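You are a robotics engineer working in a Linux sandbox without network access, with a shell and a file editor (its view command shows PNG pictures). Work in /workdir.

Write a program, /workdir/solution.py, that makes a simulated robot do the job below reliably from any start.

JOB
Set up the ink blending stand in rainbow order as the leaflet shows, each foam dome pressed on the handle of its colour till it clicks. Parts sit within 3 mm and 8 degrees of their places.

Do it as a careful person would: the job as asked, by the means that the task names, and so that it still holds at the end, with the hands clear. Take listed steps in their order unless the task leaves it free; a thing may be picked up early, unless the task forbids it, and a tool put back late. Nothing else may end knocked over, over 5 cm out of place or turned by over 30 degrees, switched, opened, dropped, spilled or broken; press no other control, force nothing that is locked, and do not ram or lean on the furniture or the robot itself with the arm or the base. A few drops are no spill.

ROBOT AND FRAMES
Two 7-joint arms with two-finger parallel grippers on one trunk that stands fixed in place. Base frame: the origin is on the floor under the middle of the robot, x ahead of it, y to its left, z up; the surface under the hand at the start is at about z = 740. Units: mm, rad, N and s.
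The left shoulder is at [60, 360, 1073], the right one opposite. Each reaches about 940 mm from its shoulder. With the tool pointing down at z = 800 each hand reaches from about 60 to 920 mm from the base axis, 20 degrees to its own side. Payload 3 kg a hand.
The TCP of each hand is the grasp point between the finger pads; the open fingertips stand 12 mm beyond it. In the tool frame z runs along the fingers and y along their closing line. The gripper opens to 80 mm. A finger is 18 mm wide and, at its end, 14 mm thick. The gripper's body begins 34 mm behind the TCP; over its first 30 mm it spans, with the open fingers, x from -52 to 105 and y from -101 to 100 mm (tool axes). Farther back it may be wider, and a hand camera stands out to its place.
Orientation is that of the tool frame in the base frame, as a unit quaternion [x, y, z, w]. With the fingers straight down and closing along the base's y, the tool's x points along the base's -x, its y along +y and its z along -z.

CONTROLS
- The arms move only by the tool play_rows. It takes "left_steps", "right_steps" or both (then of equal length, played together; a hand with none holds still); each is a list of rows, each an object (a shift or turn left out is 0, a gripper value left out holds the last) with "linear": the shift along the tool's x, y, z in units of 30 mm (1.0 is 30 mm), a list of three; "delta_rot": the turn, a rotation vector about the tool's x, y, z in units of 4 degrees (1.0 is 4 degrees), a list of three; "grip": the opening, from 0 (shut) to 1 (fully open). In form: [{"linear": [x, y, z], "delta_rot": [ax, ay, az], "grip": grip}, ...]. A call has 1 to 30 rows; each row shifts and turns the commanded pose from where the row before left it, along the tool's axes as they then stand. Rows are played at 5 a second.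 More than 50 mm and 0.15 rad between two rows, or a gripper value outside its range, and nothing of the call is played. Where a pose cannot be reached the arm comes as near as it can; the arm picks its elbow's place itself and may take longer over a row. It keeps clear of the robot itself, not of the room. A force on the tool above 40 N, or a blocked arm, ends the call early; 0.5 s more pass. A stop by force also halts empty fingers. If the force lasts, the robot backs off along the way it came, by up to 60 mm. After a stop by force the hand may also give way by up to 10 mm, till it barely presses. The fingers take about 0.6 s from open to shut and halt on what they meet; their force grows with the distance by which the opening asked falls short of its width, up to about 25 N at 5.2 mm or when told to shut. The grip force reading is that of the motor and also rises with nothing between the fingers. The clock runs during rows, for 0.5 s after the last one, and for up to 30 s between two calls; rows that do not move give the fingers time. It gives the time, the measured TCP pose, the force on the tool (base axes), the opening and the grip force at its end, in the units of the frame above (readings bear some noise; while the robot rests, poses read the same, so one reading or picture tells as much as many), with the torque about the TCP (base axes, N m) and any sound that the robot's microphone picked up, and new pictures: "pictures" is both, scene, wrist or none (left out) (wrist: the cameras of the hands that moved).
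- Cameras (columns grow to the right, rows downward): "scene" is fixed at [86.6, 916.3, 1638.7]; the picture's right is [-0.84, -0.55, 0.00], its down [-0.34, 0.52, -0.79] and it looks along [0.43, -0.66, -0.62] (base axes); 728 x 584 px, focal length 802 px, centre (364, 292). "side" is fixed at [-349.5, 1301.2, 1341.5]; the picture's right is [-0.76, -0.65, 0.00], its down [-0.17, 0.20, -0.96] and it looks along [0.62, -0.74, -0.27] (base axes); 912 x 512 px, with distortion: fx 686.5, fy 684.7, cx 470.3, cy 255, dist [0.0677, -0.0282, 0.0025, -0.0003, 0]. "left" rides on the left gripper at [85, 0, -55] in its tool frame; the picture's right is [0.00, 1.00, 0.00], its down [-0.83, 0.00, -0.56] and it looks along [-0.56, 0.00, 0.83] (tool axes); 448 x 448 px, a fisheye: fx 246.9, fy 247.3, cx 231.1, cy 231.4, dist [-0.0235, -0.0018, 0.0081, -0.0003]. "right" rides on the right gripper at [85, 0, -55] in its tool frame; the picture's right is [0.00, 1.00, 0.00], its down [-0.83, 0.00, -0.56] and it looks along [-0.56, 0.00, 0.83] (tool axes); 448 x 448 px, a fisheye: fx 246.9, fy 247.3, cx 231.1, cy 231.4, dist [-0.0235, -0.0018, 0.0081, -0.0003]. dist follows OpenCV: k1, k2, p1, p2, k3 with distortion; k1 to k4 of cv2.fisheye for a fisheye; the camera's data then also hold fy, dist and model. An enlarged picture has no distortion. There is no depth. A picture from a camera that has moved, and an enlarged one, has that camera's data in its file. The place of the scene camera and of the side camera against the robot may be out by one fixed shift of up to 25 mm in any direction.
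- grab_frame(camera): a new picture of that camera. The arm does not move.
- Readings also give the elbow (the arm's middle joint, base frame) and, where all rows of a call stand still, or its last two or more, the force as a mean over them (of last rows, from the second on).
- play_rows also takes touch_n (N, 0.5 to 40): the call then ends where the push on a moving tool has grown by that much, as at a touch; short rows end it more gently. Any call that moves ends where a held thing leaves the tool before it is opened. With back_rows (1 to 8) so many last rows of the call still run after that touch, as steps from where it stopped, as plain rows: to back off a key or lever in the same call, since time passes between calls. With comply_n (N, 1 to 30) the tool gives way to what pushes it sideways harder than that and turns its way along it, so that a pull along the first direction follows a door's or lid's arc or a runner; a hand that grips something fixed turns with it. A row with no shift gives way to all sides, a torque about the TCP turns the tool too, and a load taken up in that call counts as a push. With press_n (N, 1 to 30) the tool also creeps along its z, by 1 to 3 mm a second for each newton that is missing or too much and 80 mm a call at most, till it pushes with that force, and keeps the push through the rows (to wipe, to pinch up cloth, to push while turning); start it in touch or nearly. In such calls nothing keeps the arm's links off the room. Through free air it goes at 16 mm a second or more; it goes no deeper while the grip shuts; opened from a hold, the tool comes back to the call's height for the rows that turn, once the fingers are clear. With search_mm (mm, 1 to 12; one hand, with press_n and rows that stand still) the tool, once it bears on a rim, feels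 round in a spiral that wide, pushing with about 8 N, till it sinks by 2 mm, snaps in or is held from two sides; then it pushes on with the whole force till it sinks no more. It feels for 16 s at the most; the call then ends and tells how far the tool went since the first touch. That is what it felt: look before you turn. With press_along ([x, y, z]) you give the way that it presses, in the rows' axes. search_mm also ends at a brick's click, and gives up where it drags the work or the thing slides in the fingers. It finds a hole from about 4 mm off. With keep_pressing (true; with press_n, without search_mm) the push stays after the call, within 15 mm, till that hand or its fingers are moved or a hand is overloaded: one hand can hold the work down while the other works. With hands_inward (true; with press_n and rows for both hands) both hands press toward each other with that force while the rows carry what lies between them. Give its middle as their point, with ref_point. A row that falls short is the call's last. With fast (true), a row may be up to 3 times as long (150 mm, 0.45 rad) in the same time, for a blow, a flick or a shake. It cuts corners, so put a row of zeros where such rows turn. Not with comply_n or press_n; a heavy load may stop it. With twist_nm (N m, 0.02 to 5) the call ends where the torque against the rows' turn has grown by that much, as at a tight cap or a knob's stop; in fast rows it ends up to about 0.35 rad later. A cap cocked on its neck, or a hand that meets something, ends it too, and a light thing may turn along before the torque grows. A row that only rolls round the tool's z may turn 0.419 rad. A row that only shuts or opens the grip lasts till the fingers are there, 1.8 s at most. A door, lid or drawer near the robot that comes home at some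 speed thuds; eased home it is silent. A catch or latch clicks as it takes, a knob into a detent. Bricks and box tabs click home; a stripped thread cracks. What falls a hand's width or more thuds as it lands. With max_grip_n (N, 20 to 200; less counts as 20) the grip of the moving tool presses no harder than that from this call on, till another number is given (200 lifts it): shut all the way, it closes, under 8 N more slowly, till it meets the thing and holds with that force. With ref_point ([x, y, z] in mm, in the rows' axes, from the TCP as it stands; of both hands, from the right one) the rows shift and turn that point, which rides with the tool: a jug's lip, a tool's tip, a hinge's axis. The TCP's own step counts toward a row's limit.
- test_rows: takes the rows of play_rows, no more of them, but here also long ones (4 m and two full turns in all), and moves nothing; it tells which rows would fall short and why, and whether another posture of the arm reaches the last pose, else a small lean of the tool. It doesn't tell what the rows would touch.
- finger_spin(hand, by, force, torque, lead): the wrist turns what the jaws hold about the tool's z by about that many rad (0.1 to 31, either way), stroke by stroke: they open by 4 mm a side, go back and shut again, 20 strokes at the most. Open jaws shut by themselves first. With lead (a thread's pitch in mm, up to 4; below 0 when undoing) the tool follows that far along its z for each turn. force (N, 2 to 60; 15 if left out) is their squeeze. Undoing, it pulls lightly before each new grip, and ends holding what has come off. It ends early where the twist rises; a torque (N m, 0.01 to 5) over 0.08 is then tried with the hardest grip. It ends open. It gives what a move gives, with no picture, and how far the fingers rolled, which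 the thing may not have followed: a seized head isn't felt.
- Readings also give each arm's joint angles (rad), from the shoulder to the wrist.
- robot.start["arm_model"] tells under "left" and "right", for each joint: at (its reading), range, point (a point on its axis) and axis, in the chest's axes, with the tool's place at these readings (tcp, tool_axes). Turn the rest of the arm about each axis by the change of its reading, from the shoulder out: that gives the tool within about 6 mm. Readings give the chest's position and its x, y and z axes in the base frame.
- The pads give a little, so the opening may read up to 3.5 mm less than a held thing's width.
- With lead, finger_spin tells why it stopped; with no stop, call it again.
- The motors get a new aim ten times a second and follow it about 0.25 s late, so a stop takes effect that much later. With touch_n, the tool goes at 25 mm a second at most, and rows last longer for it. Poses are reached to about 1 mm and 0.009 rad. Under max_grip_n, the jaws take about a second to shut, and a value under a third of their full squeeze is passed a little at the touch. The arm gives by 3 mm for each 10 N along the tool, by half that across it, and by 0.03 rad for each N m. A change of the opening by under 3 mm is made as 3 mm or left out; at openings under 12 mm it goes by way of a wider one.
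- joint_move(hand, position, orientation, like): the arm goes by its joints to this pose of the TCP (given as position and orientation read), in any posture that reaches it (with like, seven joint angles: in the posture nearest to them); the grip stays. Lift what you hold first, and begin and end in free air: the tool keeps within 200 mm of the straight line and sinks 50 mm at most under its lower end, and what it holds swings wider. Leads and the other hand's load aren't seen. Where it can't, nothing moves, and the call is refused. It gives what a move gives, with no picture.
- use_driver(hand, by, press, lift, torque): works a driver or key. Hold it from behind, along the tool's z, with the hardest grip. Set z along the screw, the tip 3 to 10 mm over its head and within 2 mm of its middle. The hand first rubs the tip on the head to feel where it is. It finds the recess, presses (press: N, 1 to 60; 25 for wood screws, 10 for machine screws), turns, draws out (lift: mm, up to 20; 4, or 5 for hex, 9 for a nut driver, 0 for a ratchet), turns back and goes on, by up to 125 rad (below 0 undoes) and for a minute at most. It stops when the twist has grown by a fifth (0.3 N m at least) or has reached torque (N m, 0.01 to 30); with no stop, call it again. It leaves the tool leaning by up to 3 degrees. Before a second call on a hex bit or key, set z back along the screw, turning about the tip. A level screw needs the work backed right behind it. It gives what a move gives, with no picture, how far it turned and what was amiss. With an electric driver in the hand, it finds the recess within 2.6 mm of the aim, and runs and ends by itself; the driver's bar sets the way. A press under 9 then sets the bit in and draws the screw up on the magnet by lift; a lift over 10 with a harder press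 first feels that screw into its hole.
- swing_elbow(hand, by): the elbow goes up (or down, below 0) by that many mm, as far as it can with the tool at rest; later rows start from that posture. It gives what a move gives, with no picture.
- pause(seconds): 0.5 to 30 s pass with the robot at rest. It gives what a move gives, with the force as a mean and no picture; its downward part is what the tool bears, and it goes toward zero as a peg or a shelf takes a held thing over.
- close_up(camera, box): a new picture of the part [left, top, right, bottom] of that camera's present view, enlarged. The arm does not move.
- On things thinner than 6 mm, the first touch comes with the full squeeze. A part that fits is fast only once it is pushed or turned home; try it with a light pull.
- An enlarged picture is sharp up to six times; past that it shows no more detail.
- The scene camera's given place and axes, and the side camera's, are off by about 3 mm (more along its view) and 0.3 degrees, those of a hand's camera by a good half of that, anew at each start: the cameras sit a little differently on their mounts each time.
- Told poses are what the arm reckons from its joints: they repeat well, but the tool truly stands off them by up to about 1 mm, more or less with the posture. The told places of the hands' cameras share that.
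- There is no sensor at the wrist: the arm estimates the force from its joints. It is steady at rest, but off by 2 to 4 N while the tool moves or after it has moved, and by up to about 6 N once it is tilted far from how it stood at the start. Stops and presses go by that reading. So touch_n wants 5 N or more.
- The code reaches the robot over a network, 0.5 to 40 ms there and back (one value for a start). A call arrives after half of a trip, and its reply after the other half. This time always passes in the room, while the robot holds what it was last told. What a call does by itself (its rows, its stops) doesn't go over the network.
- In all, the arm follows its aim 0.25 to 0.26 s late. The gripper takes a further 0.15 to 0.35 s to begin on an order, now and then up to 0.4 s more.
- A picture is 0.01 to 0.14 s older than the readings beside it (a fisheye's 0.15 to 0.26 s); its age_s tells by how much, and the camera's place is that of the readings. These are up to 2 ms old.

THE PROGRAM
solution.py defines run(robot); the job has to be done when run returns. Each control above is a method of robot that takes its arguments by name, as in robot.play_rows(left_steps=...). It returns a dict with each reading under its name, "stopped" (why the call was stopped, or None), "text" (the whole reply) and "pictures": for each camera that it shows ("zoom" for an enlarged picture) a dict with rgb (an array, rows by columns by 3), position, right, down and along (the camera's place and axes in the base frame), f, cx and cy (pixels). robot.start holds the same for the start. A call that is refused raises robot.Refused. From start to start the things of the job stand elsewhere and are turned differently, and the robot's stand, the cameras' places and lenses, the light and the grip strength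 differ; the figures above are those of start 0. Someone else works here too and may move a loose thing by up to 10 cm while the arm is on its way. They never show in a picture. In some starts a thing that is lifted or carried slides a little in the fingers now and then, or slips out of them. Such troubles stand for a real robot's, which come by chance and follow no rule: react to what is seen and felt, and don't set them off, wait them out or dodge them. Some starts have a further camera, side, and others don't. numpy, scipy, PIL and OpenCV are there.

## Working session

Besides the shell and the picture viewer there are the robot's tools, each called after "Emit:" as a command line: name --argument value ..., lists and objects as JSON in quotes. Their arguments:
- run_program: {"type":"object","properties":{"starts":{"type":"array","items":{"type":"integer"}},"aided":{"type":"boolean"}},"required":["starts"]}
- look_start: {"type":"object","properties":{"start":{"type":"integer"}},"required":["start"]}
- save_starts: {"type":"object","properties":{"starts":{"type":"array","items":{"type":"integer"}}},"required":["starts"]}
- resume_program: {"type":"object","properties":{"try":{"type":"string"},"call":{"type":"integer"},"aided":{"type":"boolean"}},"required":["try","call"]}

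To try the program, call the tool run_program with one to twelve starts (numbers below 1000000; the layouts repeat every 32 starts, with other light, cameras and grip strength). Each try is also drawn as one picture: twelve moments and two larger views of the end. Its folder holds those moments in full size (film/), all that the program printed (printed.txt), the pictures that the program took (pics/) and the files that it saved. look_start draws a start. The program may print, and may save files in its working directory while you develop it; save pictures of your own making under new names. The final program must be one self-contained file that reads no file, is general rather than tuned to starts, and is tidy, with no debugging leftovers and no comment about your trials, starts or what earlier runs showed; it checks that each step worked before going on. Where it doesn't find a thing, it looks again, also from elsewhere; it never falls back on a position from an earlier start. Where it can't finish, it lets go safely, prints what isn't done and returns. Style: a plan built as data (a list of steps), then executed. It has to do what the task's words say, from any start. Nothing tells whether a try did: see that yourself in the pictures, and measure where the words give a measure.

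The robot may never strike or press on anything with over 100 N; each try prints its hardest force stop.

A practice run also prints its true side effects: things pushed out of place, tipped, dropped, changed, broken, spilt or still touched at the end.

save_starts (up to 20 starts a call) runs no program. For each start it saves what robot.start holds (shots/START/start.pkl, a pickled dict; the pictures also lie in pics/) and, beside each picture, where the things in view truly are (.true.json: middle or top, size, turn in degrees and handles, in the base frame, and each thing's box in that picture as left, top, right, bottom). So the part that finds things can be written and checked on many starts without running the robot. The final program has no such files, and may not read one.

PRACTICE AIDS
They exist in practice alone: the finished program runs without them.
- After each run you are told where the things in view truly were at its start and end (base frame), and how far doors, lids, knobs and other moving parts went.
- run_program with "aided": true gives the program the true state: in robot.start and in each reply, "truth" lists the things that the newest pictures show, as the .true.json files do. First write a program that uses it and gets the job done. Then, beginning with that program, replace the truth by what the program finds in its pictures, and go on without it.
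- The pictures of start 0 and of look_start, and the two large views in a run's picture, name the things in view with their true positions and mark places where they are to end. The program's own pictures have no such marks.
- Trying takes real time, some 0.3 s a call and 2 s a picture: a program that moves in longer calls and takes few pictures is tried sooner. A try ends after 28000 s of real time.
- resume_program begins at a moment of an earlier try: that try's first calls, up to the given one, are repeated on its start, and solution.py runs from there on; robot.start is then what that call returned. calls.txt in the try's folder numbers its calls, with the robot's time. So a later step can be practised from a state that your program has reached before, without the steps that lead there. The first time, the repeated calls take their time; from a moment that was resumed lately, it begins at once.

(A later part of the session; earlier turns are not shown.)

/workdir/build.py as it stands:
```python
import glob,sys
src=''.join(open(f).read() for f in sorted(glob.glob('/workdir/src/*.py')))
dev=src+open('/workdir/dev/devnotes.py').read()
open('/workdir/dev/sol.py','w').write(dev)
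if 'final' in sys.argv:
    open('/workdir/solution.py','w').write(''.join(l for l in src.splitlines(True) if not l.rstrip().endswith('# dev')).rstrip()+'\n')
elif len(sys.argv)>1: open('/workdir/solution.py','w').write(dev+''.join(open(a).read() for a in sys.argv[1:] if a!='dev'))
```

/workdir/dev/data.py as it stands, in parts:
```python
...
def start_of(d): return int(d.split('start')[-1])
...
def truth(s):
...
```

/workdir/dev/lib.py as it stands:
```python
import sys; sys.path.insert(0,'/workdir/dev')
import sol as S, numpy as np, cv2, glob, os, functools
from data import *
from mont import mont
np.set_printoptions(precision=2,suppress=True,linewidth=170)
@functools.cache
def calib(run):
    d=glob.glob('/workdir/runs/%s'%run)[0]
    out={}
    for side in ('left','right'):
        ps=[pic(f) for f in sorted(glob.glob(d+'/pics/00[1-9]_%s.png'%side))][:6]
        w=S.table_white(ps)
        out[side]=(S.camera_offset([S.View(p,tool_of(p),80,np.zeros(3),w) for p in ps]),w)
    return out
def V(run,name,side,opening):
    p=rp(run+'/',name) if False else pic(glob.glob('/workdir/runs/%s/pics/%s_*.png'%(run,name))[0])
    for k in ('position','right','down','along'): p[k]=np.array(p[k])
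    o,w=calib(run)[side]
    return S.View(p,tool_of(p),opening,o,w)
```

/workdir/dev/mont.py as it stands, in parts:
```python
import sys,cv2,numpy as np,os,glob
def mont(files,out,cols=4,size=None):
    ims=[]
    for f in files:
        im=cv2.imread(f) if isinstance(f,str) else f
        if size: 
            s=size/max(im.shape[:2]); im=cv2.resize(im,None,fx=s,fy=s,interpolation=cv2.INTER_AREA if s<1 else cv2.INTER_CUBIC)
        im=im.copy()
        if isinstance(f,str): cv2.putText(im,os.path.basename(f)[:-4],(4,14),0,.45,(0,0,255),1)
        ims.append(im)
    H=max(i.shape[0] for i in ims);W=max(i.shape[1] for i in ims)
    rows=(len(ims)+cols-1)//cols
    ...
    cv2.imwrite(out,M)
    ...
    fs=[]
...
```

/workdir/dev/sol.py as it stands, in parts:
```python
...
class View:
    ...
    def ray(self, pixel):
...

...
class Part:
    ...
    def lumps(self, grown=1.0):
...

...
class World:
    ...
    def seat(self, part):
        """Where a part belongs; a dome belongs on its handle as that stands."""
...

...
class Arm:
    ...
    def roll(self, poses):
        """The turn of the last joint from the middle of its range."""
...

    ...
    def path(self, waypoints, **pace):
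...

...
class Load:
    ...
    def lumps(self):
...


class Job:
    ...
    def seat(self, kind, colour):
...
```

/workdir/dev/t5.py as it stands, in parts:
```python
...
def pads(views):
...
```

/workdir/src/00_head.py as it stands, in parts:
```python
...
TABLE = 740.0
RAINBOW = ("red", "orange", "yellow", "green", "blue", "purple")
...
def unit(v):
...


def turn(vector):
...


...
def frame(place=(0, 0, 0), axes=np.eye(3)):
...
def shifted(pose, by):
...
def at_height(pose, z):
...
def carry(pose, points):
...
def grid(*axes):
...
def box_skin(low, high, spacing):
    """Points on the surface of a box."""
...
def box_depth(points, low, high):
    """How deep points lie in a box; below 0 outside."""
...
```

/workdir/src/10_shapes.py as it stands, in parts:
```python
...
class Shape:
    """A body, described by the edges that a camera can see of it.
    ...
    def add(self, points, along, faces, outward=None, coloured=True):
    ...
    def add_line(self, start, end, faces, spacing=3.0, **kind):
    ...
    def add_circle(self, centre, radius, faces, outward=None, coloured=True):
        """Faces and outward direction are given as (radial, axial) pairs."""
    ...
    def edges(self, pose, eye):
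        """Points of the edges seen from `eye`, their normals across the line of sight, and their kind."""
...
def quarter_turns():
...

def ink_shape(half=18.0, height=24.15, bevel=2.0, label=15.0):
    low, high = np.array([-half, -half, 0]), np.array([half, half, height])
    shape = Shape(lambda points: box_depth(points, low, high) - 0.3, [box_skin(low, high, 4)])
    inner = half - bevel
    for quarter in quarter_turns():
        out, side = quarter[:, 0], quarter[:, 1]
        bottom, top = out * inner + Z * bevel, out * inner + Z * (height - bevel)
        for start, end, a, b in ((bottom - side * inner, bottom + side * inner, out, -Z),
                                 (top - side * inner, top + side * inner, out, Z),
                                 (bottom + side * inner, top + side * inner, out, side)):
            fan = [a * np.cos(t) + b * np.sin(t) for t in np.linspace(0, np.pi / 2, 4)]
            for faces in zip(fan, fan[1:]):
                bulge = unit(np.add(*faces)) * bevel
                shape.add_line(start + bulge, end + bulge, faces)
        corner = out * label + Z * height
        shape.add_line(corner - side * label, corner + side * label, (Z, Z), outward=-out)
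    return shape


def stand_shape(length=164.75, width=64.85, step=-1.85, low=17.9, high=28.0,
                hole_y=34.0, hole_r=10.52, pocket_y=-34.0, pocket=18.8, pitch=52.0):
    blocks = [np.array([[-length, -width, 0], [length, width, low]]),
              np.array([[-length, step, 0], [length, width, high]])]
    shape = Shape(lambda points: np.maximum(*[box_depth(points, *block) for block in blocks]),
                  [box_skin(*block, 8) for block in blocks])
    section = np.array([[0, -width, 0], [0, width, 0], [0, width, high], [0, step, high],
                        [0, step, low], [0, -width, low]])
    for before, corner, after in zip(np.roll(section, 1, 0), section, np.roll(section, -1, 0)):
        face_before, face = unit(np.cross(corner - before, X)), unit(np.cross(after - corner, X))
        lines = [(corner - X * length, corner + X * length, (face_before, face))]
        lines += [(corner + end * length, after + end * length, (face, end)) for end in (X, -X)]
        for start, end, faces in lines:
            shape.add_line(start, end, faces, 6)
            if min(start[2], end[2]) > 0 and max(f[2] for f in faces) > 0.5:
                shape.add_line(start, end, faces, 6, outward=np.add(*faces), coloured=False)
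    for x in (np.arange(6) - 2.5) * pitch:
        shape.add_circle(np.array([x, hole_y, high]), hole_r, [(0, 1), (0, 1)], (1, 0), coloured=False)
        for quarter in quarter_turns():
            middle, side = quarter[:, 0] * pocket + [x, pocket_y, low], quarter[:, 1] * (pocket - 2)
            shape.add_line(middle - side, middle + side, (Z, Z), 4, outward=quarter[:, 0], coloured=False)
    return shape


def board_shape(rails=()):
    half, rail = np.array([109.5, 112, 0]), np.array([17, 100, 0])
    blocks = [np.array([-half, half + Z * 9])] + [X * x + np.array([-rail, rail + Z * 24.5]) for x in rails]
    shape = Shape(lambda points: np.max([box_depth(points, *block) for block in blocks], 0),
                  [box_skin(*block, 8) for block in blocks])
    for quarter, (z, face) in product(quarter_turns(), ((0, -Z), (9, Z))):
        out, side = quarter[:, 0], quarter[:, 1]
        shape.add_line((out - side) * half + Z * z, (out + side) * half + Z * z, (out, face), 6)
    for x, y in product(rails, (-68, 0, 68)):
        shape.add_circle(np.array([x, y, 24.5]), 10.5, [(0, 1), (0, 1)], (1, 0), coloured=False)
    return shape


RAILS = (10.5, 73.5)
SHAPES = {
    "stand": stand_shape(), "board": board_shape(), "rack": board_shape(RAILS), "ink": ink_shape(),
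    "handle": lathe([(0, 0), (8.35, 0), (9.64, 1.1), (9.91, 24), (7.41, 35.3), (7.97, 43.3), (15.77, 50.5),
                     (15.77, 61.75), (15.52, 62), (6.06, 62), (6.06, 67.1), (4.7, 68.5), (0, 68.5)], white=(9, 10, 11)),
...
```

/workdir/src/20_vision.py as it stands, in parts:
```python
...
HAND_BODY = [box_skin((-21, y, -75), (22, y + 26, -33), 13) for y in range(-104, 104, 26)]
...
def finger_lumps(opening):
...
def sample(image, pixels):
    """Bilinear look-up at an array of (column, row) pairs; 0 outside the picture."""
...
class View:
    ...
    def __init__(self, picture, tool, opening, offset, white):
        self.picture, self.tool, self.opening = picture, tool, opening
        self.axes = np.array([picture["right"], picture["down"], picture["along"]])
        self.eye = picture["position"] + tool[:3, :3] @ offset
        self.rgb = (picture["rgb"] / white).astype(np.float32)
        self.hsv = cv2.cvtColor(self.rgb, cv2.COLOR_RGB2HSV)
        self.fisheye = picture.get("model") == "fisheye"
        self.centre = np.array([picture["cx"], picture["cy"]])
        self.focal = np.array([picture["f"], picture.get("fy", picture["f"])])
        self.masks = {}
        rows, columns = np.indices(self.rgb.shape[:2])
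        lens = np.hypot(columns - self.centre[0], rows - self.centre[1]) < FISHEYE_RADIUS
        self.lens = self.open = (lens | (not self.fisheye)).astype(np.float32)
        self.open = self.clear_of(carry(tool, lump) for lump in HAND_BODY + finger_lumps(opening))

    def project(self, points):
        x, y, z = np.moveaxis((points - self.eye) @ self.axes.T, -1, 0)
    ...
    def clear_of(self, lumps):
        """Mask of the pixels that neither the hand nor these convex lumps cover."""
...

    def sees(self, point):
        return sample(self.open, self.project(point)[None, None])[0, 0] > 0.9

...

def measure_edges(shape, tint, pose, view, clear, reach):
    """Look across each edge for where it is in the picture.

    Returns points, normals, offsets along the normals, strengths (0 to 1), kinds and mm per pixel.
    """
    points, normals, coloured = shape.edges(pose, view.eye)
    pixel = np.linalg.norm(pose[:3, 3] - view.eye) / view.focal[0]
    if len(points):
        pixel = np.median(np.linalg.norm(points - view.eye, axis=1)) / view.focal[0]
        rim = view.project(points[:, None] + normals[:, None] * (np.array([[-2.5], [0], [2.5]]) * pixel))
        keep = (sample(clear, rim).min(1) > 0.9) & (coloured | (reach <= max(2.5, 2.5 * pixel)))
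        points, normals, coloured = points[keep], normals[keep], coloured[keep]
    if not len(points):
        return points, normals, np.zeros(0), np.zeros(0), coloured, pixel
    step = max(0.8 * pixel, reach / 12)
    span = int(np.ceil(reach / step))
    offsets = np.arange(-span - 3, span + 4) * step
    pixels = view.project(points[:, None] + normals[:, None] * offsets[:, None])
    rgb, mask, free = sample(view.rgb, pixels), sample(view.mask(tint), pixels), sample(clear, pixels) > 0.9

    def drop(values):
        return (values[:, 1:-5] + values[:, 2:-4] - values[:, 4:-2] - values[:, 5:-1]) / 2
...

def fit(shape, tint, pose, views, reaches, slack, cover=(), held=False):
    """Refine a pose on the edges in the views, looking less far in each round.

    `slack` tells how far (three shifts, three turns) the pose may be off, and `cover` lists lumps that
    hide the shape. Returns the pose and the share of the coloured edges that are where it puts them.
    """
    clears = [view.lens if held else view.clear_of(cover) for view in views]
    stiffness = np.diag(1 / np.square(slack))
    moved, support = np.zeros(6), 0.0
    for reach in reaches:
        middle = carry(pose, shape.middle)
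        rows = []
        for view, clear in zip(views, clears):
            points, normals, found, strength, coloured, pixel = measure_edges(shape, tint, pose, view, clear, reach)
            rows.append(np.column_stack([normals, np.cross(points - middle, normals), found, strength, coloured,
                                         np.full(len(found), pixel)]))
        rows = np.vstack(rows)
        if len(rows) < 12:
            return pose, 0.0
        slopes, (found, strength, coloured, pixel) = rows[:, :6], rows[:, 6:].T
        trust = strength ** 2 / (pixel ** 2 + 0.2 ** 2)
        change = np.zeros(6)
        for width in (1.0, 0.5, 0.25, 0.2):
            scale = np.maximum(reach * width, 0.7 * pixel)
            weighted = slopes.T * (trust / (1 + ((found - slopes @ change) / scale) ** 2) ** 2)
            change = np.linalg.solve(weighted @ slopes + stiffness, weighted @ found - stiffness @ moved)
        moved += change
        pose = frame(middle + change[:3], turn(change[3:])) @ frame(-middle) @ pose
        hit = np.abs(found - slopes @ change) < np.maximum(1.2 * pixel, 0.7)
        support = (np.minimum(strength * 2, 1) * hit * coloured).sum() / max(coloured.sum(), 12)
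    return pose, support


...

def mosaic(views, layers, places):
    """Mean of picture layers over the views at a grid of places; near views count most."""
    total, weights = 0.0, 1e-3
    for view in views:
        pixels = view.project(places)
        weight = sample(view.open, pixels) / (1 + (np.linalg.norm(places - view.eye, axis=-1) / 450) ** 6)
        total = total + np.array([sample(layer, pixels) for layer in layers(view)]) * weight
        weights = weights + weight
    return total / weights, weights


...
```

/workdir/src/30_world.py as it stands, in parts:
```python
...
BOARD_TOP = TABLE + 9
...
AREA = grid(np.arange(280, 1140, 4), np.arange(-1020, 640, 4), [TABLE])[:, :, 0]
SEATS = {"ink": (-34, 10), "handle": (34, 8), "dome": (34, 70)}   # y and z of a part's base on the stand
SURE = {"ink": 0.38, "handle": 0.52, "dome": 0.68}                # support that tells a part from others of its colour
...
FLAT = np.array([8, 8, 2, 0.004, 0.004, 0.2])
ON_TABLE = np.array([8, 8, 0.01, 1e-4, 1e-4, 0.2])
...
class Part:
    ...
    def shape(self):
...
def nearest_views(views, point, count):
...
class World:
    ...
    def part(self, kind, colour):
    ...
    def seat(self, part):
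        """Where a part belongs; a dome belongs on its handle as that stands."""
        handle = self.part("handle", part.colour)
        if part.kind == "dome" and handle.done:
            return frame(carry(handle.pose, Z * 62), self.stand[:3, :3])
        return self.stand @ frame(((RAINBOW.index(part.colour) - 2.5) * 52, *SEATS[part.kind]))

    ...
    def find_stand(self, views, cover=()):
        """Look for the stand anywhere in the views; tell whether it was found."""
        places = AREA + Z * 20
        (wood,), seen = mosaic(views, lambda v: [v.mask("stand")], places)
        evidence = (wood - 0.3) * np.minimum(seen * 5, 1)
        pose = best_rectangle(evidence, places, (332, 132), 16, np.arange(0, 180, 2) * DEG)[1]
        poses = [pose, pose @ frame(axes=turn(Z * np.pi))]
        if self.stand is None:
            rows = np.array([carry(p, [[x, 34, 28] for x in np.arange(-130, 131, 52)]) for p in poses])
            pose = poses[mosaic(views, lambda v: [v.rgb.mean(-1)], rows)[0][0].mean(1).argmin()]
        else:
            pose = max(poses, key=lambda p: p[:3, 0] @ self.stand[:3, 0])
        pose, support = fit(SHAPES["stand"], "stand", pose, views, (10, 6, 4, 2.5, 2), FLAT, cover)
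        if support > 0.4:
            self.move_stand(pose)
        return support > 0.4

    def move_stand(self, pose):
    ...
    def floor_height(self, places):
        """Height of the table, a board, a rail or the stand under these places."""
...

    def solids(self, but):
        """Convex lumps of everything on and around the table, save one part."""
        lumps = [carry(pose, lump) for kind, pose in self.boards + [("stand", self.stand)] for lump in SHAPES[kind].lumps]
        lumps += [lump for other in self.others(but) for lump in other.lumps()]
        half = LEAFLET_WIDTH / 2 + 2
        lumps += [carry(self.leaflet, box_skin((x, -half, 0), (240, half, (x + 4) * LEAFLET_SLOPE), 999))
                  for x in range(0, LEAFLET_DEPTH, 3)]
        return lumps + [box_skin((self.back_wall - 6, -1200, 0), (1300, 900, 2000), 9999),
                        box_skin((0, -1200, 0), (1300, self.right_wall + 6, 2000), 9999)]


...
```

View /workdir/pics/z.png

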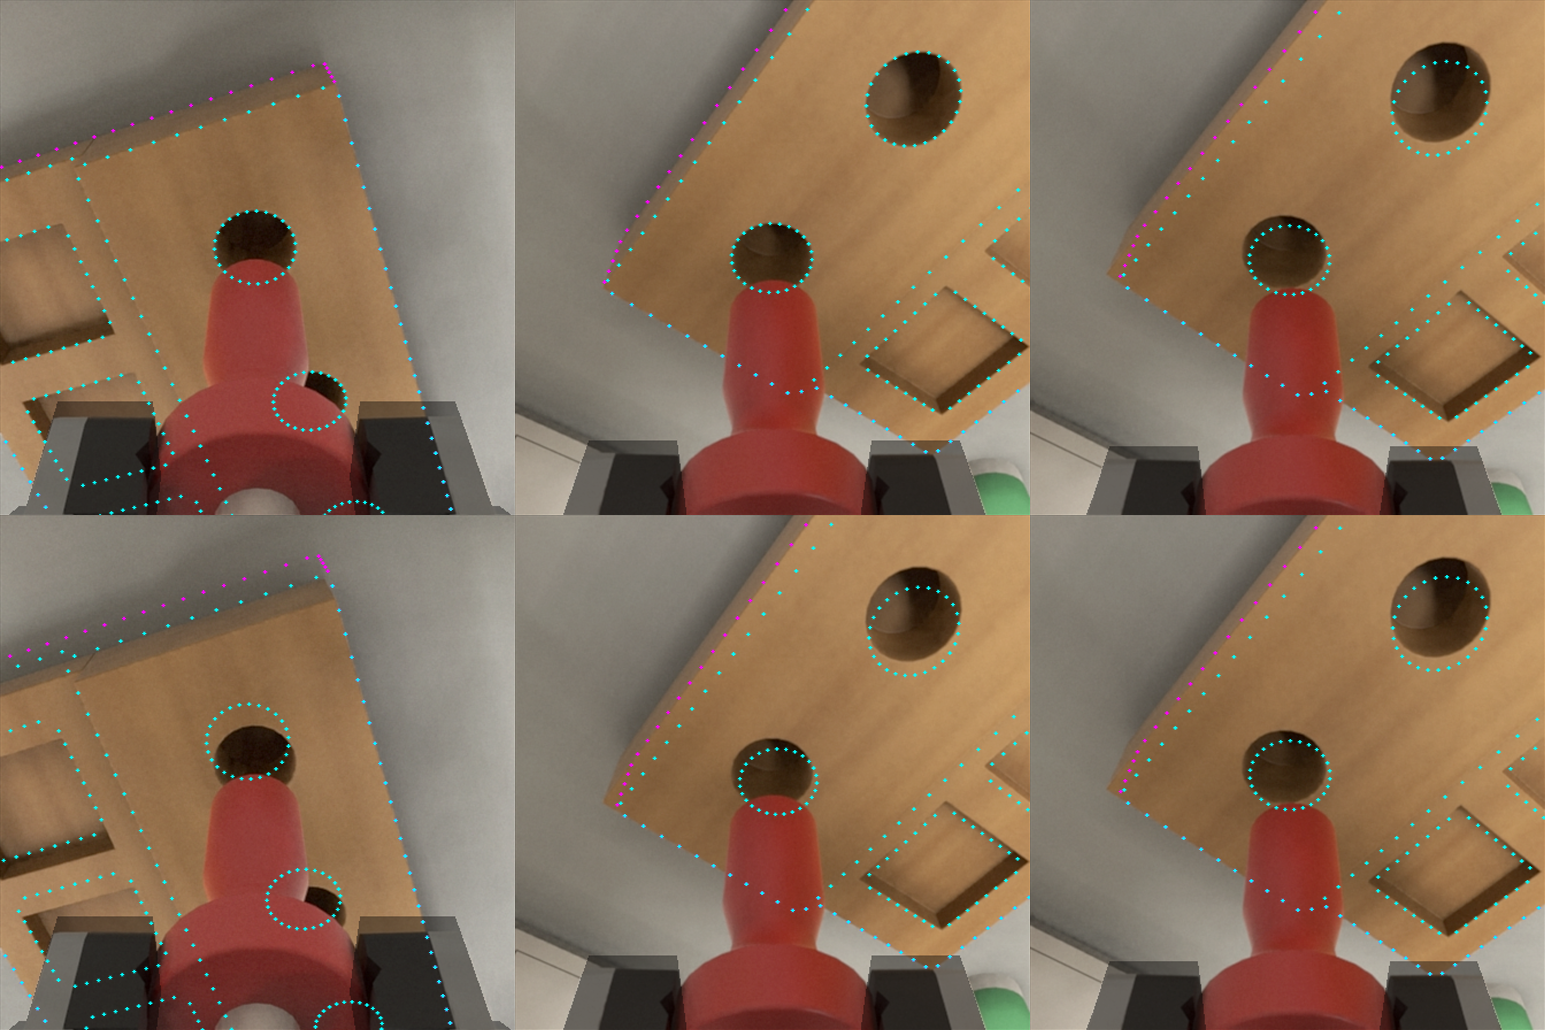

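```bash
cd /workdir && git init -q 2>/dev/null; git add -A src build.py dev/*.py >/dev/null 2>&1; git -c user.name=a -c user.email=a@b commit -qm "before vision rework" ; python3 - <<'E'
import re
p='/workdir/src/10_shapes.py'; s=open(p).read()
old=s[s.index('def stand_shape('):s.index('def board_shape(')]
new='''def stand_shapes():
    """The stand by its outline, and by the marks on its top: edges, holes and pockets."""
    length, width, step, low, high = 164.75, 64.85, -1.85, 17.9, 28.0
    blocks = [np.array([[-length, -width, 0], [length, width, low]]),
              np.array([[-length, step, 0], [length, width, high]])]
    outline, marks = (Shape(lambda points: np.maximum(*[box_depth(points, *block) for block in blocks]),
                            [box_skin(*block, 8) for block in blocks]) for _ in range(2))
    section = np.array([[0, -width, 0], [0, width, 0], [0, width, high], [0, step, high],
                        [0, step, low], [0, -width, low]])
    for before, corner, after in zip(np.roll(section, 1, 0), section, np.roll(section, -1, 0)):
        face_before, face = unit(np.cross(corner - before, X)), unit(np.cross(after - corner, X))
        lines = [(corner - X * length, corner + X * length, (face_before, face))]
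        lines += [(corner + end * length, after + end * length, (face, end)) for end in (X, -X)]
        for start, end, faces in lines:
            outline.add_line(start, end, faces, 6)
            if min(start[2], end[2]) > 0 and max(f[2] for f in faces) > 0.5:
                marks.add_line(start, end, faces, 6, outward=np.add(*faces), coloured=False)
    for x in COLUMNS:
        marks.add_circle(np.array([x, ROW, high]), 10.52, [(0, 1), (0, 1)], (1, 0), coloured=False)
        for quarter in quarter_turns():
            middle, side = quarter[:, 0] * 18.8 + [x, -ROW, low], quarter[:, 1] * 16.8
            marks.add_line(middle - side, middle + side, (Z, Z), 4, outward=quarter[:, 0], coloured=False)
    return {"stand": outline, "marks": marks}


'''
s=s.replace(old,new)
s=s.replace('''def ink_shape(half=18.0, height=24.15, bevel=2.0, label=15.0):
''','''def ink_shape():
    half, height, bevel, label = 18.0, 24.15, 2.0, 15.0
''')
s=s.replace('''RAILS = (10.5, 73.5)
SHAPES = {
    "stand": stand_shape(), "board"''','''RAILS = (10.5, 73.5)
COLUMNS, ROW = np.arange(-130, 131, 52), 34     # x of the stand's six places; y of its holes, and -y of its pockets
SHAPES = {
    **stand_shapes(), "board"''')
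open(p,'w').write(s)

p='/workdir/src/20_vision.py'; s=open(p).read()
s=s.replace('''        self.lens = self.open = (lens | (not self.fisheye)).astype(np.float32)
        self.open = self.clear_of(carry(tool, lump) for lump in HAND_BODY + finger_lumps(opening))
''','''        self.open = (lens | (not self.fisheye)).astype(np.float32)
        self.past_body = self.open = self.clear_of(carry(tool, lump) for lump in HAND_BODY)
        self.open = self.clear_of(carry(tool, lump) for lump in finger_lumps(opening))
''')
s=s.replace('''    def sees(self, point):''','''    def in_fingers(self, points):
        """Which points lie in the fingers or in the shade right beside their pads."""
        x, y, z = np.moveaxis(carry(np.linalg.inv(self.tool), points), -1, 0)
        return (np.abs(x) < 10.5) & (np.abs(y) > self.opening / 2 - 2) & (z < 13.5)

    def sees(self, point):''')
old=s[s.index('def measure_edges('):s.index('    if not len(points):\n        return points, normals, np.zeros')]
new='''def contrast_of(first, second):
    return np.linalg.norm(first - second, axis=-1) / (np.linalg.norm(first + second, axis=-1) / 2 + 0.3)


def measure_edges(shape, tint, pose, view, clear, solid, reach):
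    """Look across each edge for where it is in the picture.

    Returns points, normals, offsets along the normals, strengths (0 to 1), kinds and mm per pixel.
    """
    points, normals, coloured = shape.edges(pose, view.eye)
    pixel = np.linalg.norm(pose[:3, 3] - view.eye) / view.focal[0]
    if len(points):
        pixel = np.median(np.linalg.norm(points - view.eye, axis=1)) / view.focal[0]
        rim = view.project(points[:, None] + normals[:, None] * (np.array([[-2.5], [0], [2.5]]) * pixel))
        keep = (sample(clear, rim).min(1) > 0.9) & (coloured | (reach <= max(2.5, 2.5 * pixel)))
        if solid:
            keep &= ~solid(points[:, None] + unit(view.eye - points)[:, None] * np.arange(0, 40, 4)[:, None]).any(1)
        points, normals, coloured = points[keep], normals[keep], coloured[keep]
'''
s=s.replace(old,new)
s=s.replace('''def fit(shape, tint, pose, views, reaches, slack, cover=(), held=False):
    """Refine a pose on the edges in the views, looking less far in each round.

    `slack` tells how far (three shifts, three turns) the pose may be off, and `cover` lists lumps that
    hide the shape. Returns the pose and the share of the coloured edges that are where it puts them.
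    """
    clears = [view.lens if held else view.clear_of(cover) for view in views]
''','''def fit(shape, tint, pose, views, reaches, slack, cover=(), solid=None, held=False):
    """Refine a pose on the edges in the views, looking less far in each round.

    `slack` tells how far (three shifts, three turns) the pose may be off. `cover` lists lumps in front of the
    shape, and `solid` tells which points lie in things that it is sunk into. Returns the pose and its support:
    the share of the edges (of the coloured ones, if it has any) that are where it puts them.
    """
    clears = [view.past_body if held else view.clear_of(cover) for view in views]
''')
s=s.replace('''            points, normals, found, strength, coloured, pixel = measure_edges(shape, tint, pose, view, clear, reach)
''','''            points, normals, found, strength, coloured, pixel = measure_edges(
                shape, tint, pose, view, clear, view.in_fingers if held else solid, reach)
''')
s=s.replace('''        support = (np.minimum(strength * 2, 1) * hit * coloured).sum() / max(coloured.sum(), 12)
''','''        counted = coloured if coloured.any() else np.ones(len(rows))
        support = (np.minimum(strength * 2, 1) * hit * counted).sum() / max(counted.sum(), 12)
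''')
s=s.replace('''def mosaic(views''','''def slide_onto_marks(shape, pose, views, cover, radius):
    """The pose slid sideways to where the edges of a shape without colour show the most contrast."""
    steps = np.arange(-radius, radius + 0.1, 1.0)
    shifts = grid(steps, steps, [0]).reshape(-1, 1, 3)
    gain, count = np.zeros(len(shifts)), 20.0
    for view in views:
        points, normals, _ = shape.edges(pose, view.eye)
        gaps = normals * np.maximum(1.2 * np.linalg.norm(points - view.eye, axis=1) / view.focal[0], 0.8)[:, None]
        clear = view.clear_of(cover)
        inner, outer = (view.project(points + shifts + gap) for gap in (-gaps, gaps))
        contrast = contrast_of(sample(view.rgb, inner), sample(view.rgb, outer))
        free = np.minimum(sample(clear, inner), sample(clear, outer)) > 0.9
        gain += (free * contrast / (contrast + 0.12)).sum(1)
        count += free.sum(1)
    return shifted(pose, shifts[np.argmax(gain / count), 0])


def mosaic(views''')
open(p,'w').write(s)

p='/workdir/src/30_world.py'; s=open(p).read()
s=s.replace('''SEATS = {"ink": (-34, 10), "handle": (34, 8), "dome": (34, 70)}   # y''','''SEATS = {"ink": (-ROW, 10), "handle": (ROW, 8), "dome": (ROW, 70)}   # y''')
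s=s.replace("frame(((RAINBOW.index(part.colour) - 2.5) * 52, *SEATS[part.kind]))","frame((COLUMNS[RAINBOW.index(part.colour)], *SEATS[part.kind]))")
s=s.replace("[[x, 34, 28] for x in np.arange(-130, 131, 52)]","[[x, ROW, 28] for x in COLUMNS]")
s=s.replace('''        pose, support = fit(SHAPES["stand"], "stand", pose, views, (10, 6, 4, 2.5, 2), FLAT, cover)
        if support > 0.4:
            self.move_stand(pose)
        return support > 0.4
''','''        pose = fit(SHAPES["stand"], "stand", pose, views, (10, 6, 4, 3), ON_TABLE, cover)[0]
        return self.fit_stand(nearest_views(views, pose[:3, 3], 4) or views, cover, pose)

    def fit_stand(self, views, cover, pose=None):
        """Take the stand's pose from the marks on its top; tell whether they are there."""
        start = slide_onto_marks(SHAPES["marks"], at_height(self.stand if pose is None else pose, TABLE), views, cover, 8)
        pose, support = fit(SHAPES["marks"], "stand", start, views, (2.5, 2, 1.2, 0.8), FLAT, cover)
        self.dbg = (pose, support)  # dev
        found = support > 0.4 and abs(pose[2, 3] - TABLE) < 5
        if found:
            self.move_stand(pose)
        return found
''')
s=s.replace('''    def solids(self, but):''','''    def in_wood(self, points):
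        """Which points lie in the stand or in a rail."""
        height = self.floor_height(points)
        return (height > BOARD_TOP + 1) & (points[..., 2] < height + 0.5)

    def solids(self, but):''')
open(p,'w').write(s)
E
python3 build.py && cat dev/t9.py
```

```text
import sys,time,pickle; sys.path.insert(0,'/workdir/dev')
from data import *; import sol as S
from mont import mont
def views_of(d):
    V=survey(d);out=[]
    for h in ('left','right'):
        P=[p for k,p in V if k==h]
        white=S.table_white(P)
        off=S.camera_offset([S.View(p,tool_of(p),80,np.zeros(3),white) for p in P])
        out+=[S.View(p,tool_of(p),80,off,white) for p in P]
        print(' ',h,white,off.round(2),end='')
    print()
    return out
if __name__=='__main__':
  for d in survey_runs():
    s=start_of(d)
    if sys.argv[1:] and str(s) not in sys.argv[1:]: continue
    t0=time.time();print('start',s)
    views=views_of(d);W=S.World();W.find_room(views);t1=time.time()
    ok=W.find_stand(views);t2=time.time();W.find_parts(W.parts,views);T=truth(s)
    yaw=lambda p:np.degrees(np.arctan2(p[1,0],p[0,0]))
    print('  leaflet',W.leaflet[:2,3],round(yaw(W.leaflet)),'walls',W.back_wall,W.right_wall,'boards',[(sh,P[:2,3].round(1).tolist(),round(yaw(P),1).item()) for sh,P in W.boards],'stand err',(W.stand[:2,3]-T['stand']['centre'][:2]).round(1),round((yaw(W.stand)-T['stand']['yaw']+180)%360-180,1),'t',np.round([t1-t0,t2-t1,time.time()-t2],1))
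    E=[]
    for p in W.parts:
        if p.pose is None: print('  MISSING',p);continue
        t=T.get((p.kind,p.colour))
        if t:
            e=p.middle-t['centre'];dt=np.degrees(S.tilt_of(p.pose))-t['tilt'];dy=(yaw(p.pose)-t['yaw']+45)%90-45 if p.kind=='ink' else 0
            E.append(e)
            if np.linalg.norm(e)>2.5 or abs(dt)>7 or abs(dy)>4 or p.dbg[0]<.7: print('  ',p,'err',e.round(1),'tilt',t['tilt'],round(dt),'yaw',round(dy),p.dbg[1])
        elif p.dbg[0]<.7: print('  ',p,p.dbg[1])
    print('  mean err',np.mean(E,0).round(2),np.std(E,0).round(2))
    pickle.dump(W,open('/workdir/dev/world%d.pkl'%s,'wb'))bash: git: command not found
```

```bash
cd /workdir && mkdir -p old && cp -r src old/src_$(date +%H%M) && cat >> dev/lib.py <<'E'
def frames(run):
    """(name, side, is_zoom) of the hand pictures after the survey"""
    side=None
    for f in sorted(glob.glob('/workdir/runs/%s/pics/*.png'%run),key=lambda f:int(os.path.basename(f).split('_')[0])):
        n,k=os.path.basename(f)[:-4].split('_')
        if k in('left','right'): side=k
        if int(n)>9 and k in ('left','right','zoom'): yield n,side,k=='zoom'
def stand_true(run):
    t=truth(start_of(run))['stand']
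    return S.frame((*t['centre'][:2],740),S.turn(S.Z*t['yaw']*S.DEG))
E
cat > dev/u4.py <<'E'
from lib import *
rng=np.random.default_rng(0)
for run in ['011_start0']+['012_start%d'%s for s in (0,2,3,4,6,9)]:
    true=stand_true(run); out=[]
    for n,side,zoom in frames(run):
        v=V(run,n,side,40)
        c=v.eye+v.ray(np.array(v.rgb.shape[:2])/2)*1; r=v.ray(np.array(v.rgb.shape[:2])/2); c=v.eye+r*(765-v.eye[2])/r[2]
        l=S.carry(np.linalg.inv(true),c if zoom else v.tool[:3,3])
        if abs(l[0])>170 or abs(l[1])>(75 if zoom else 150): continue
        W=S.World(); W.stand=S.shifted(true,[*rng.uniform(-5,5,2),0]); ok=W.fit_stand([v],[])
        p,sup=W.dbg; l[2]=28
        e=S.carry(p,l)-S.carry(true,l)
        out.append('%s%s%s %s %.2f'%(n,side[0],'z' if zoom else 'w',np.round(e,1).tolist(),sup))
    print(run); print(' | '.join(out))
E
cd dev && time python3 u4.py && python3 t9.py 2>&1 | grep -o "^start.*\|stand err.* t "|paste - -
```

```text
011_start0
030rw [-2.4, -1.4, -1.6] 0.93 | 032rz [-2.6, -1.2, -1.3] 0.77 | 034rz [-2.6, -1.1, -1.2] 0.86 | 045rz [-2.7, -1.0, -1.3] 0.83 | 080rw [-0.8, 1.6, -1.0] 0.96 | 080lw [-2.4, -0.6, -2.4] 0.96 | 199rw [-2.1, 1.0, -1.5] 0.92 | 214rw [-0.9, 1.4, -0.8] 0.95 | 214lw [-2.5, -0.9, -2.2] 0.95 | 215lw [2.2, 1.5, 0.2] 0.97 | 215rw [3.8, 3.0, 1.9] 0.97 | 219lw [0.5, -1.1, -1.4] 0.96 | 219rw [2.6, 0.6, 0.1] 0.96 | 270rw [0.9, -1.5, -1.1] 0.87 | 272rz [0.8, -1.8, -1.2] 0.84 | 286lw [1.6, 0.1, -0.7] 0.98 | 286rw [3.2, 1.6, 1.0] 0.98 | 314rw [0.6, -1.0, -1.6] 0.86
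012_start0
031lw [-0.6, 1.5, -0.8] 0.80 | 034lz [-0.7, 1.5, -0.9] 0.71 | 042lz [-1.4, 1.1, -0.7] 0.80 | 049rw [-2.4, 0.5, -1.3] 0.91 | 050rz [-2.4, 0.8, -0.9] 0.84 | 053rz [-2.5, 1.0, -2.1] 0.79 | 065rw [-2.4, 0.6, -1.5] 0.93 | 068rz [-2.4, 1.2, -1.1] 0.84 | 071rz [-2.4, 0.7, -1.5] 0.85 | 075rz [-2.4, 0.6, -1.3] 0.87 | 078rz [-2.4, 0.5, -1.5] 0.85 | 089rz [-2.3, 0.6, -1.0] 0.92 | 092rw [-2.4, 0.4, -1.6] 0.95 | 093rz [-2.4, 0.6, -1.4] 0.95 | 094rw [-2.4, 0.4, -1.5] 0.95 | 096rw [-1.5, 1.6, -1.7] 0.98 | 103rw [-1.8, -2.6, -0.0] 1.00 | 110lw [7.4, -1.7, 0.0] 1.00 | 146rw [-2.6, 0.5, -1.5] 0.90 | 150rz [-2.5, 0.6, -1.4] 0.84 | 153rz [-2.7, 0.6, -1.2] 0.87 | 160rz [-2.7, 0.7, -1.1] 0.91 | 180rw [-2.5, 0.1, -1.1] 0.91 | 210rw [-2.5, 0.5, -1.7] 0.93 | 241rw [-2.5, 0.6, -1.6] 0.91 | 270rw [-2.7, 0.3, -1.5] 0.92
012_start2
035rw [-1.6, -0.1, -1.4] 0.92 | 038rz [-1.7, -0.2, -1.0] 0.95 | 049rz [-2.1, 0.0, -0.9] 0.92 | 067rw [-0.1, 1.5, -0.9] 0.71 | 070rz [-0.2, 1.5, -0.8] 0.71 | 076rz [-0.2, 1.9, -1.0] 0.75 | 085rw [-0.4, 1.6, -0.9] 0.91 | 086rz [-0.2, 1.8, -0.7] 0.91 | 090rz [0.4, 2.1, -0.9] 0.83 | 096lw [0.0, -0.5, -1.3] 0.87 | 097lz [0.3, -0.8, -1.1] 0.81 | 101lz [0.4, -0.9, -1.3] 0.76 | 112lw [-0.1, -1.1, -1.4] 0.84 | 115lz [0.4, -1.0, -1.6] 0.77 | 127rw [-2.3, -0.3, -1.2] 0.91 | 128rz [-2.6, -0.5, -0.4] 0.78 | 133lw [-0.0, 0.0, -1.6] 0.92 | 134lz [0.3, -0.5, -1.6] 0.85 | 139rw [-0.6, -2.5, -0.9] 0.97 | 140rz [-0.4, -2.8, 0.1] 0.88 | 141rw [-0.6, -2.5, -0.9] 0.97
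012_start3
031lw [0.7, 0.3, -3.7] 0.96 | 034lz [0.8, 0.5, -3.4] 0.95 | 045lz [0.5, 0.6, -3.6] 0.91 | 065rw [-1.6, 1.0, -0.4] 0.92 | 096lw [1.8, -0.4, -3.2] 0.95 | 097lz [1.4, -0.4, -2.9] 0.92 | 101lz [1.5, -0.2, -2.7] 0.85 | 113lw [2.2, -0.4, -3.1] 0.94 | 133lw [2.0, -0.4, -3.2] 0.94 | 134lz [1.7, -0.4, -3.1] 0.91 | 147lw [2.3, 1.8, -3.4] 0.97 | 167lw [1.9, -0.3, -3.0] 0.96 | 168lz [1.7, -0.4, -2.9] 0.92 | 171lz [1.5, -0.2, -2.5] 0.83 | 180lw [2.4, -0.6, -3.3] 0.94
012_start4
030rw [-1.6, 1.0, -1.4] 0.93 | 033rz [-1.6, 1.1, -0.7] 0.93 | 041rz [-1.8, 1.1, -1.0] 0.90 | 061rw [-0.2, 2.4, -1.7] 0.84 | 065rz [-0.1, 2.7, -1.5] 0.79 | 068rz [-0.1, 2.3, -1.4] 0.78 | 071rz [-0.6, 2.7, -1.8] 0.79 | 074rz [-0.7, 2.4, -1.3] 0.81 | 103lz [1.3, 0.6, -2.3] 0.77 | 107lw [0.0, -0.6, -1.8] 0.82 | 110lz [0.7, -0.7, -2.0] 0.74 | 114lz [0.5, -0.8, -2.0] 0.69 | 119lz [0.6, -0.7, -2.1] 0.68 | 124lz [0.7, -0.9, -1.9] 0.64 | 131lz [0.7, -0.8, -2.1] 0.84 | 136rw [-1.8, 1.2, -1.4] 0.89 | 137rz [-2.2, 1.2, -0.4] 0.85 | 142lw [-0.1, -0.1, -1.7] 0.93 | 143lz [0.3, -0.5, -1.9] 0.88 | 148rw [-2.4, 1.2, -1.2] 0.90 | 149rz [-2.6, 1.2, -0.4] 0.81 | 161rw [-1.7, 1.2, -1.4] 0.91 | 190lw [0.0, 0.0, -1.7] 0.92 | 191lz [0.4, -0.4, -2.0] 0.88 | 194lz [0.5, -0.6, -2.0] 0.82 | 206lw [0.4, -0.3, -1.8] 0.83 | 209lz [0.5, -0.7, -2.2] 0.75 | 213lz [0.6, -1.0, -2.2] 0.67 | 218lz [0.7, -0.9, -2.1] 0.69
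012_start6
030lw [1.3, -1.1, -0.0] 0.77 | 033lz [1.4, -1.0, 0.2] 0.86 | 036lz [1.1, -0.8, -0.0] 0.85 | 047lz [0.9, -0.7, 0.3] 0.89 | 129lw [0.5, -1.7, -0.4] 0.88 | 132lz [1.5, -1.4, -0.1] 0.73 | 139lz [1.0, -1.6, -0.3] 0.62 | 143lz [1.1, -1.4, -0.3] 0.64 | 147lz [1.0, -1.3, -0.2] 0.58 | 155lw [0.4, -2.0, -0.2] 0.94 | 156lz [0.9, -2.2, -0.1] 0.87 | 159lz [1.4, -1.6, -0.3] 0.76 | 169lw [0.4, -2.1, -0.4] 0.89 | 172lz [1.4, -1.7, -0.3] 0.74
012_start9
036rw [-2.0, 0.7, -1.1] 0.91 | 039rz [-2.0, 0.5, -0.7] 0.94 | 049rz [-2.3, 0.8, -0.6] 0.87 | 066rw [-1.7, 0.6, -1.2] 0.88 | 091rw [-1.6, 1.0, -1.2] 0.95 | 092rz [-2.0, 1.2, -0.5] 0.84 | 097lw [-0.3, -1.3, -2.4] 0.95 | 098lz [-0.3, -1.1, -2.1] 0.90 | 101lz [-0.3, -0.7, -1.9] 0.86 | 114lw [-0.1, -1.4, -2.6] 0.95 | 136rw [-1.6, 0.6, -1.1] 0.94 | 137rz [-2.0, 0.7, -0.3] 0.83 | 142lw [-0.1, -1.1, -2.4] 0.94 | 143lz [-0.0, -0.8, -1.8] 0.91 | 146lz [-0.2, -1.0, -1.9] 0.87 | 159lw [0.1, -1.7, -2.3] 0.93 | 167lz [0.4, -1.4, -1.6] 0.84 | 181rw [-1.7, 0.7, -1.2] 0.93 | 182rz [-2.1, 0.9, -0.5] 0.82 | 186rw [-1.7, 0.6, -1.0] 0.95 | 187rz [-2.1, 0.5, -0.2] 0.87 | 194rw [-1.6, 0.4, -1.2] 0.95 | 195rz [-2.0, 0.1, -0.5] 0.89 | 210rw [-1.8, -0.1, -0.9] 0.94
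start 0	stand err [-1.3  0.3] 0.3 t 
start 1	stand err [-1.3  2.3] 0.2 t 
start 2	stand err [-0.4  0.1] 0.0 t 
start 3	stand err [-1.1  1.2] 0.2 t 
start 4	stand err [-0.7  3.4] 0.0 t 
start 5	stand err [-2.3  1.8] -0.3 t 
start 6	stand err [0.7 0.7] 0.2 t 
start 7	stand err [-0.5  0.7] 0.1 t 
start 8	stand err [-1.3  1.4] 0.0 t 
start 9	stand err [-0.2  2.1] 0.6 t 
start 10	stand err [0.1 2.6] 0.2 t 
start 11	stand err [-0.4  2. ] 0.2 t 
start 12	stand err [-1.1  1.9] -0.2 t 
start 13	stand err [-1.5  1.6] -0.4 t 
start 14	stand err [-0.3  1.2] -0.3 t 
start 15	stand err [-0.   1.6] 0.1 t 
start 38	stand err [-1.6  0.8] 0.4 t 
start 39	stand err [-1.7  0.3] 0.1 t 
real	0m19.821s
user	0m19.030s
sys	0m1.835s
```

```bash
cd /workdir && cat > dev/u5.py <<'E'
from lib import *
sets={'012_start3':('091','097','101','134','138','168','171'),'012_start6':('156','159'),'012_start4':('137','143','149','152','191','194'),'012_start9':('092','098','101','110')}
hs={'012_start3':('045','068'),'012_start6':('047','132'),'012_start4':('041','065','068','110'),'012_start9':('049','070'),'012_start2':('049','070'),'012_start0':('042','050','053')}
for kind,ss in (('dome',sets),('handle',hs)):
  for run,names in ss.items():
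    sides={n:s for n,s,z in frames(run)}
    for n in names:
        v=V(run,n,sides[n],43); W=S.World(); W.stand=stand_true(run)
        d=W.part(kind,'red'); d.pose=W.seat(d); h=W.part('handle','red'); h.pose=W.seat(h)
        ok=W.fit_stand([v],d.lumps(1.15)+h.lumps(1.15)); sup0=W.dbg[1]
        p,sup=S.fit(d.shape,'red',W.seat(d),[v],(3,)+S.FINE,S.LOOSE,solid=W.in_wood)
        r=np.linalg.inv(v.tool[:3,:3])@(p[:3,3]-W.seat(d)[:3,3])
        print(run,n,kind,'stand %.2f'%sup0,'in tool axes',r,'axis',np.degrees(v.tool[:3,:3].T@p[:3,2])[:2],round(sup,2),'dist',round(np.linalg.norm(v.eye-p[:3,3])))
E
cd dev && python3 u5.py
```

```text
012_start3 091 dome stand 1.00 in tool axes [ 0.48  0.39 -0.68] axis [-1.92 -1.  ] 1.0 dist 132
012_start3 097 dome stand 0.99 in tool axes [ 0.26  0.25 -0.9 ] axis [-1.27 -0.56] 1.0 dist 185
012_start3 101 dome stand 0.97 in tool axes [-0.03  0.1   0.13] axis [-0.88 -0.14] 1.0 dist 133
012_start3 134 dome stand 1.00 in tool axes [ 0.23  0.12 -1.06] axis [-0.21  1.21] 1.0 dist 185
012_start3 138 dome stand 0.98 in tool axes [-0.1   0.06  0.05] axis [-0.89  0.11] 1.0 dist 133
012_start3 168 dome stand 1.00 in tool axes [ 0.36 -0.   -0.97] axis [-0.01  0.38] 1.0 dist 184
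012_start3 171 dome stand 0.97 in tool axes [-0.06 -0.11  0.09] axis [-0.79 -0.04] 1.0 dist 133
012_start6 156 dome stand 0.96 in tool axes [ 0.59 -0.13 -0.43] axis [-0.28  0.22] 1.0 dist 180
012_start6 159 dome stand 0.91 in tool axes [ 0.65 -0.2  -0.16] axis [-0.26 -0.06] 1.0 dist 133
012_start4 137 dome stand 0.94 in tool axes [ 0.47 -0.43 -1.71] axis [-1.82  0.08] 1.0 dist 181
012_start4 143 dome stand 0.93 in tool axes [ 0.28  0.04 -2.59] axis [-0.59 -0.67] 1.0 dist 179
012_start4 149 dome stand 0.91 in tool axes [ 0.53 -0.44 -1.7 ] axis [-1.87 -0.8 ] 1.0 dist 182
012_start4 152 dome stand 0.99 in tool axes [ 0.52 -0.51 -1.7 ] axis [-0.58 -0.15] 0.98 dist 134
012_start4 191 dome stand 0.93 in tool axes [-0.14  0.38 -2.6 ] axis [-0.87 -0.3 ] 1.0 dist 180
012_start4 194 dome stand 0.90 in tool axes [-0.14  0.31 -2.22] axis [-0.04 -0.01] 0.98 dist 131
012_start9 092 dome stand 0.90 in tool axes [ 1.27 -0.38 -1.94] axis [-1.42  0.25] 1.0 dist 175
012_start9 098 dome stand 1.00 in tool axes [-0.01 -0.74 -2.53] axis [-0.75 -0.04] 1.0 dist 180
012_start9 101 dome stand 0.99 in tool axes [-0.25 -0.92 -1.65] axis [-0.74  0.09] 1.0 dist 130
012_start9 110 dome stand 0.99 in tool axes [2.45 0.44 8.8 ] axis [ 6.09 -4.72] 0.96 dist 189
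012_start3 045 handle stand 0.97 in tool axes [0.13 0.1  0.5 ] axis [-1.76 -0.74] 0.96 dist 181
012_start3 068 handle stand 0.97 in tool axes [-0.2  -0.12  0.57] axis [-2.18 -0.  ] 0.97 dist 181
012_start6 047 handle stand 0.95 in tool axes [ 0.24 -0.51  1.03] axis [-4.79 -0.26] 0.95 dist 179
012_start6 132 handle stand 0.77 in tool axes [ 0.89 -0.21  0.83] axis [-1.42 -0.44] 0.91 dist 183
012_start4 041 handle stand 0.98 in tool axes [0.35 0.49 0.3 ] axis [-1.11  0.36] 0.98 dist 180
012_start4 065 handle stand 0.82 in tool axes [ 1.07  0.25 -0.13] axis [ 0.64 -6.43] 0.87 dist 182
012_start4 068 handle stand 0.80 in tool axes [ 1.4   0.38 -0.6 ] axis [ 0.36 -7.03] 0.9 dist 182
012_start4 110 handle stand 0.75 in tool axes [ 0.74 -0.19 -0.06] axis [-3.07 -0.25] 0.98 dist 179
012_start9 049 handle stand 0.95 in tool axes [ 0.42 -0.02  0.05] axis [-0.91  0.12] 0.98 dist 191
012_start9 070 handle stand 0.97 in tool axes [0.45 0.01 0.29] axis [-2.21 -0.87] 0.99 dist 175
012_start2 049 handle stand 1.00 in tool axes [ 0.89 -0.34  0.36] axis [-1.46 -0.42] 0.98 dist 177
012_start2 070 handle stand 0.71 in tool axes [ 0.01  0.29 -0.08] axis [-3.95 -0.85] 0.92 dist 177
012_start0 042 handle stand 0.86 in tool axes [-0.11  0.41  0.22] axis [ 9.6 -1. ] 0.97 dist 188
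012_start0 050 handle stand 0.92 in tool axes [ 1.07 -0.06  0.14] axis [4.25 6.72] 0.95 dist 228
012_start0 053 handle stand 0.88 in tool axes [0.41 0.12 0.73] axis [-0.58  0.46] 0.98 dist 169
```

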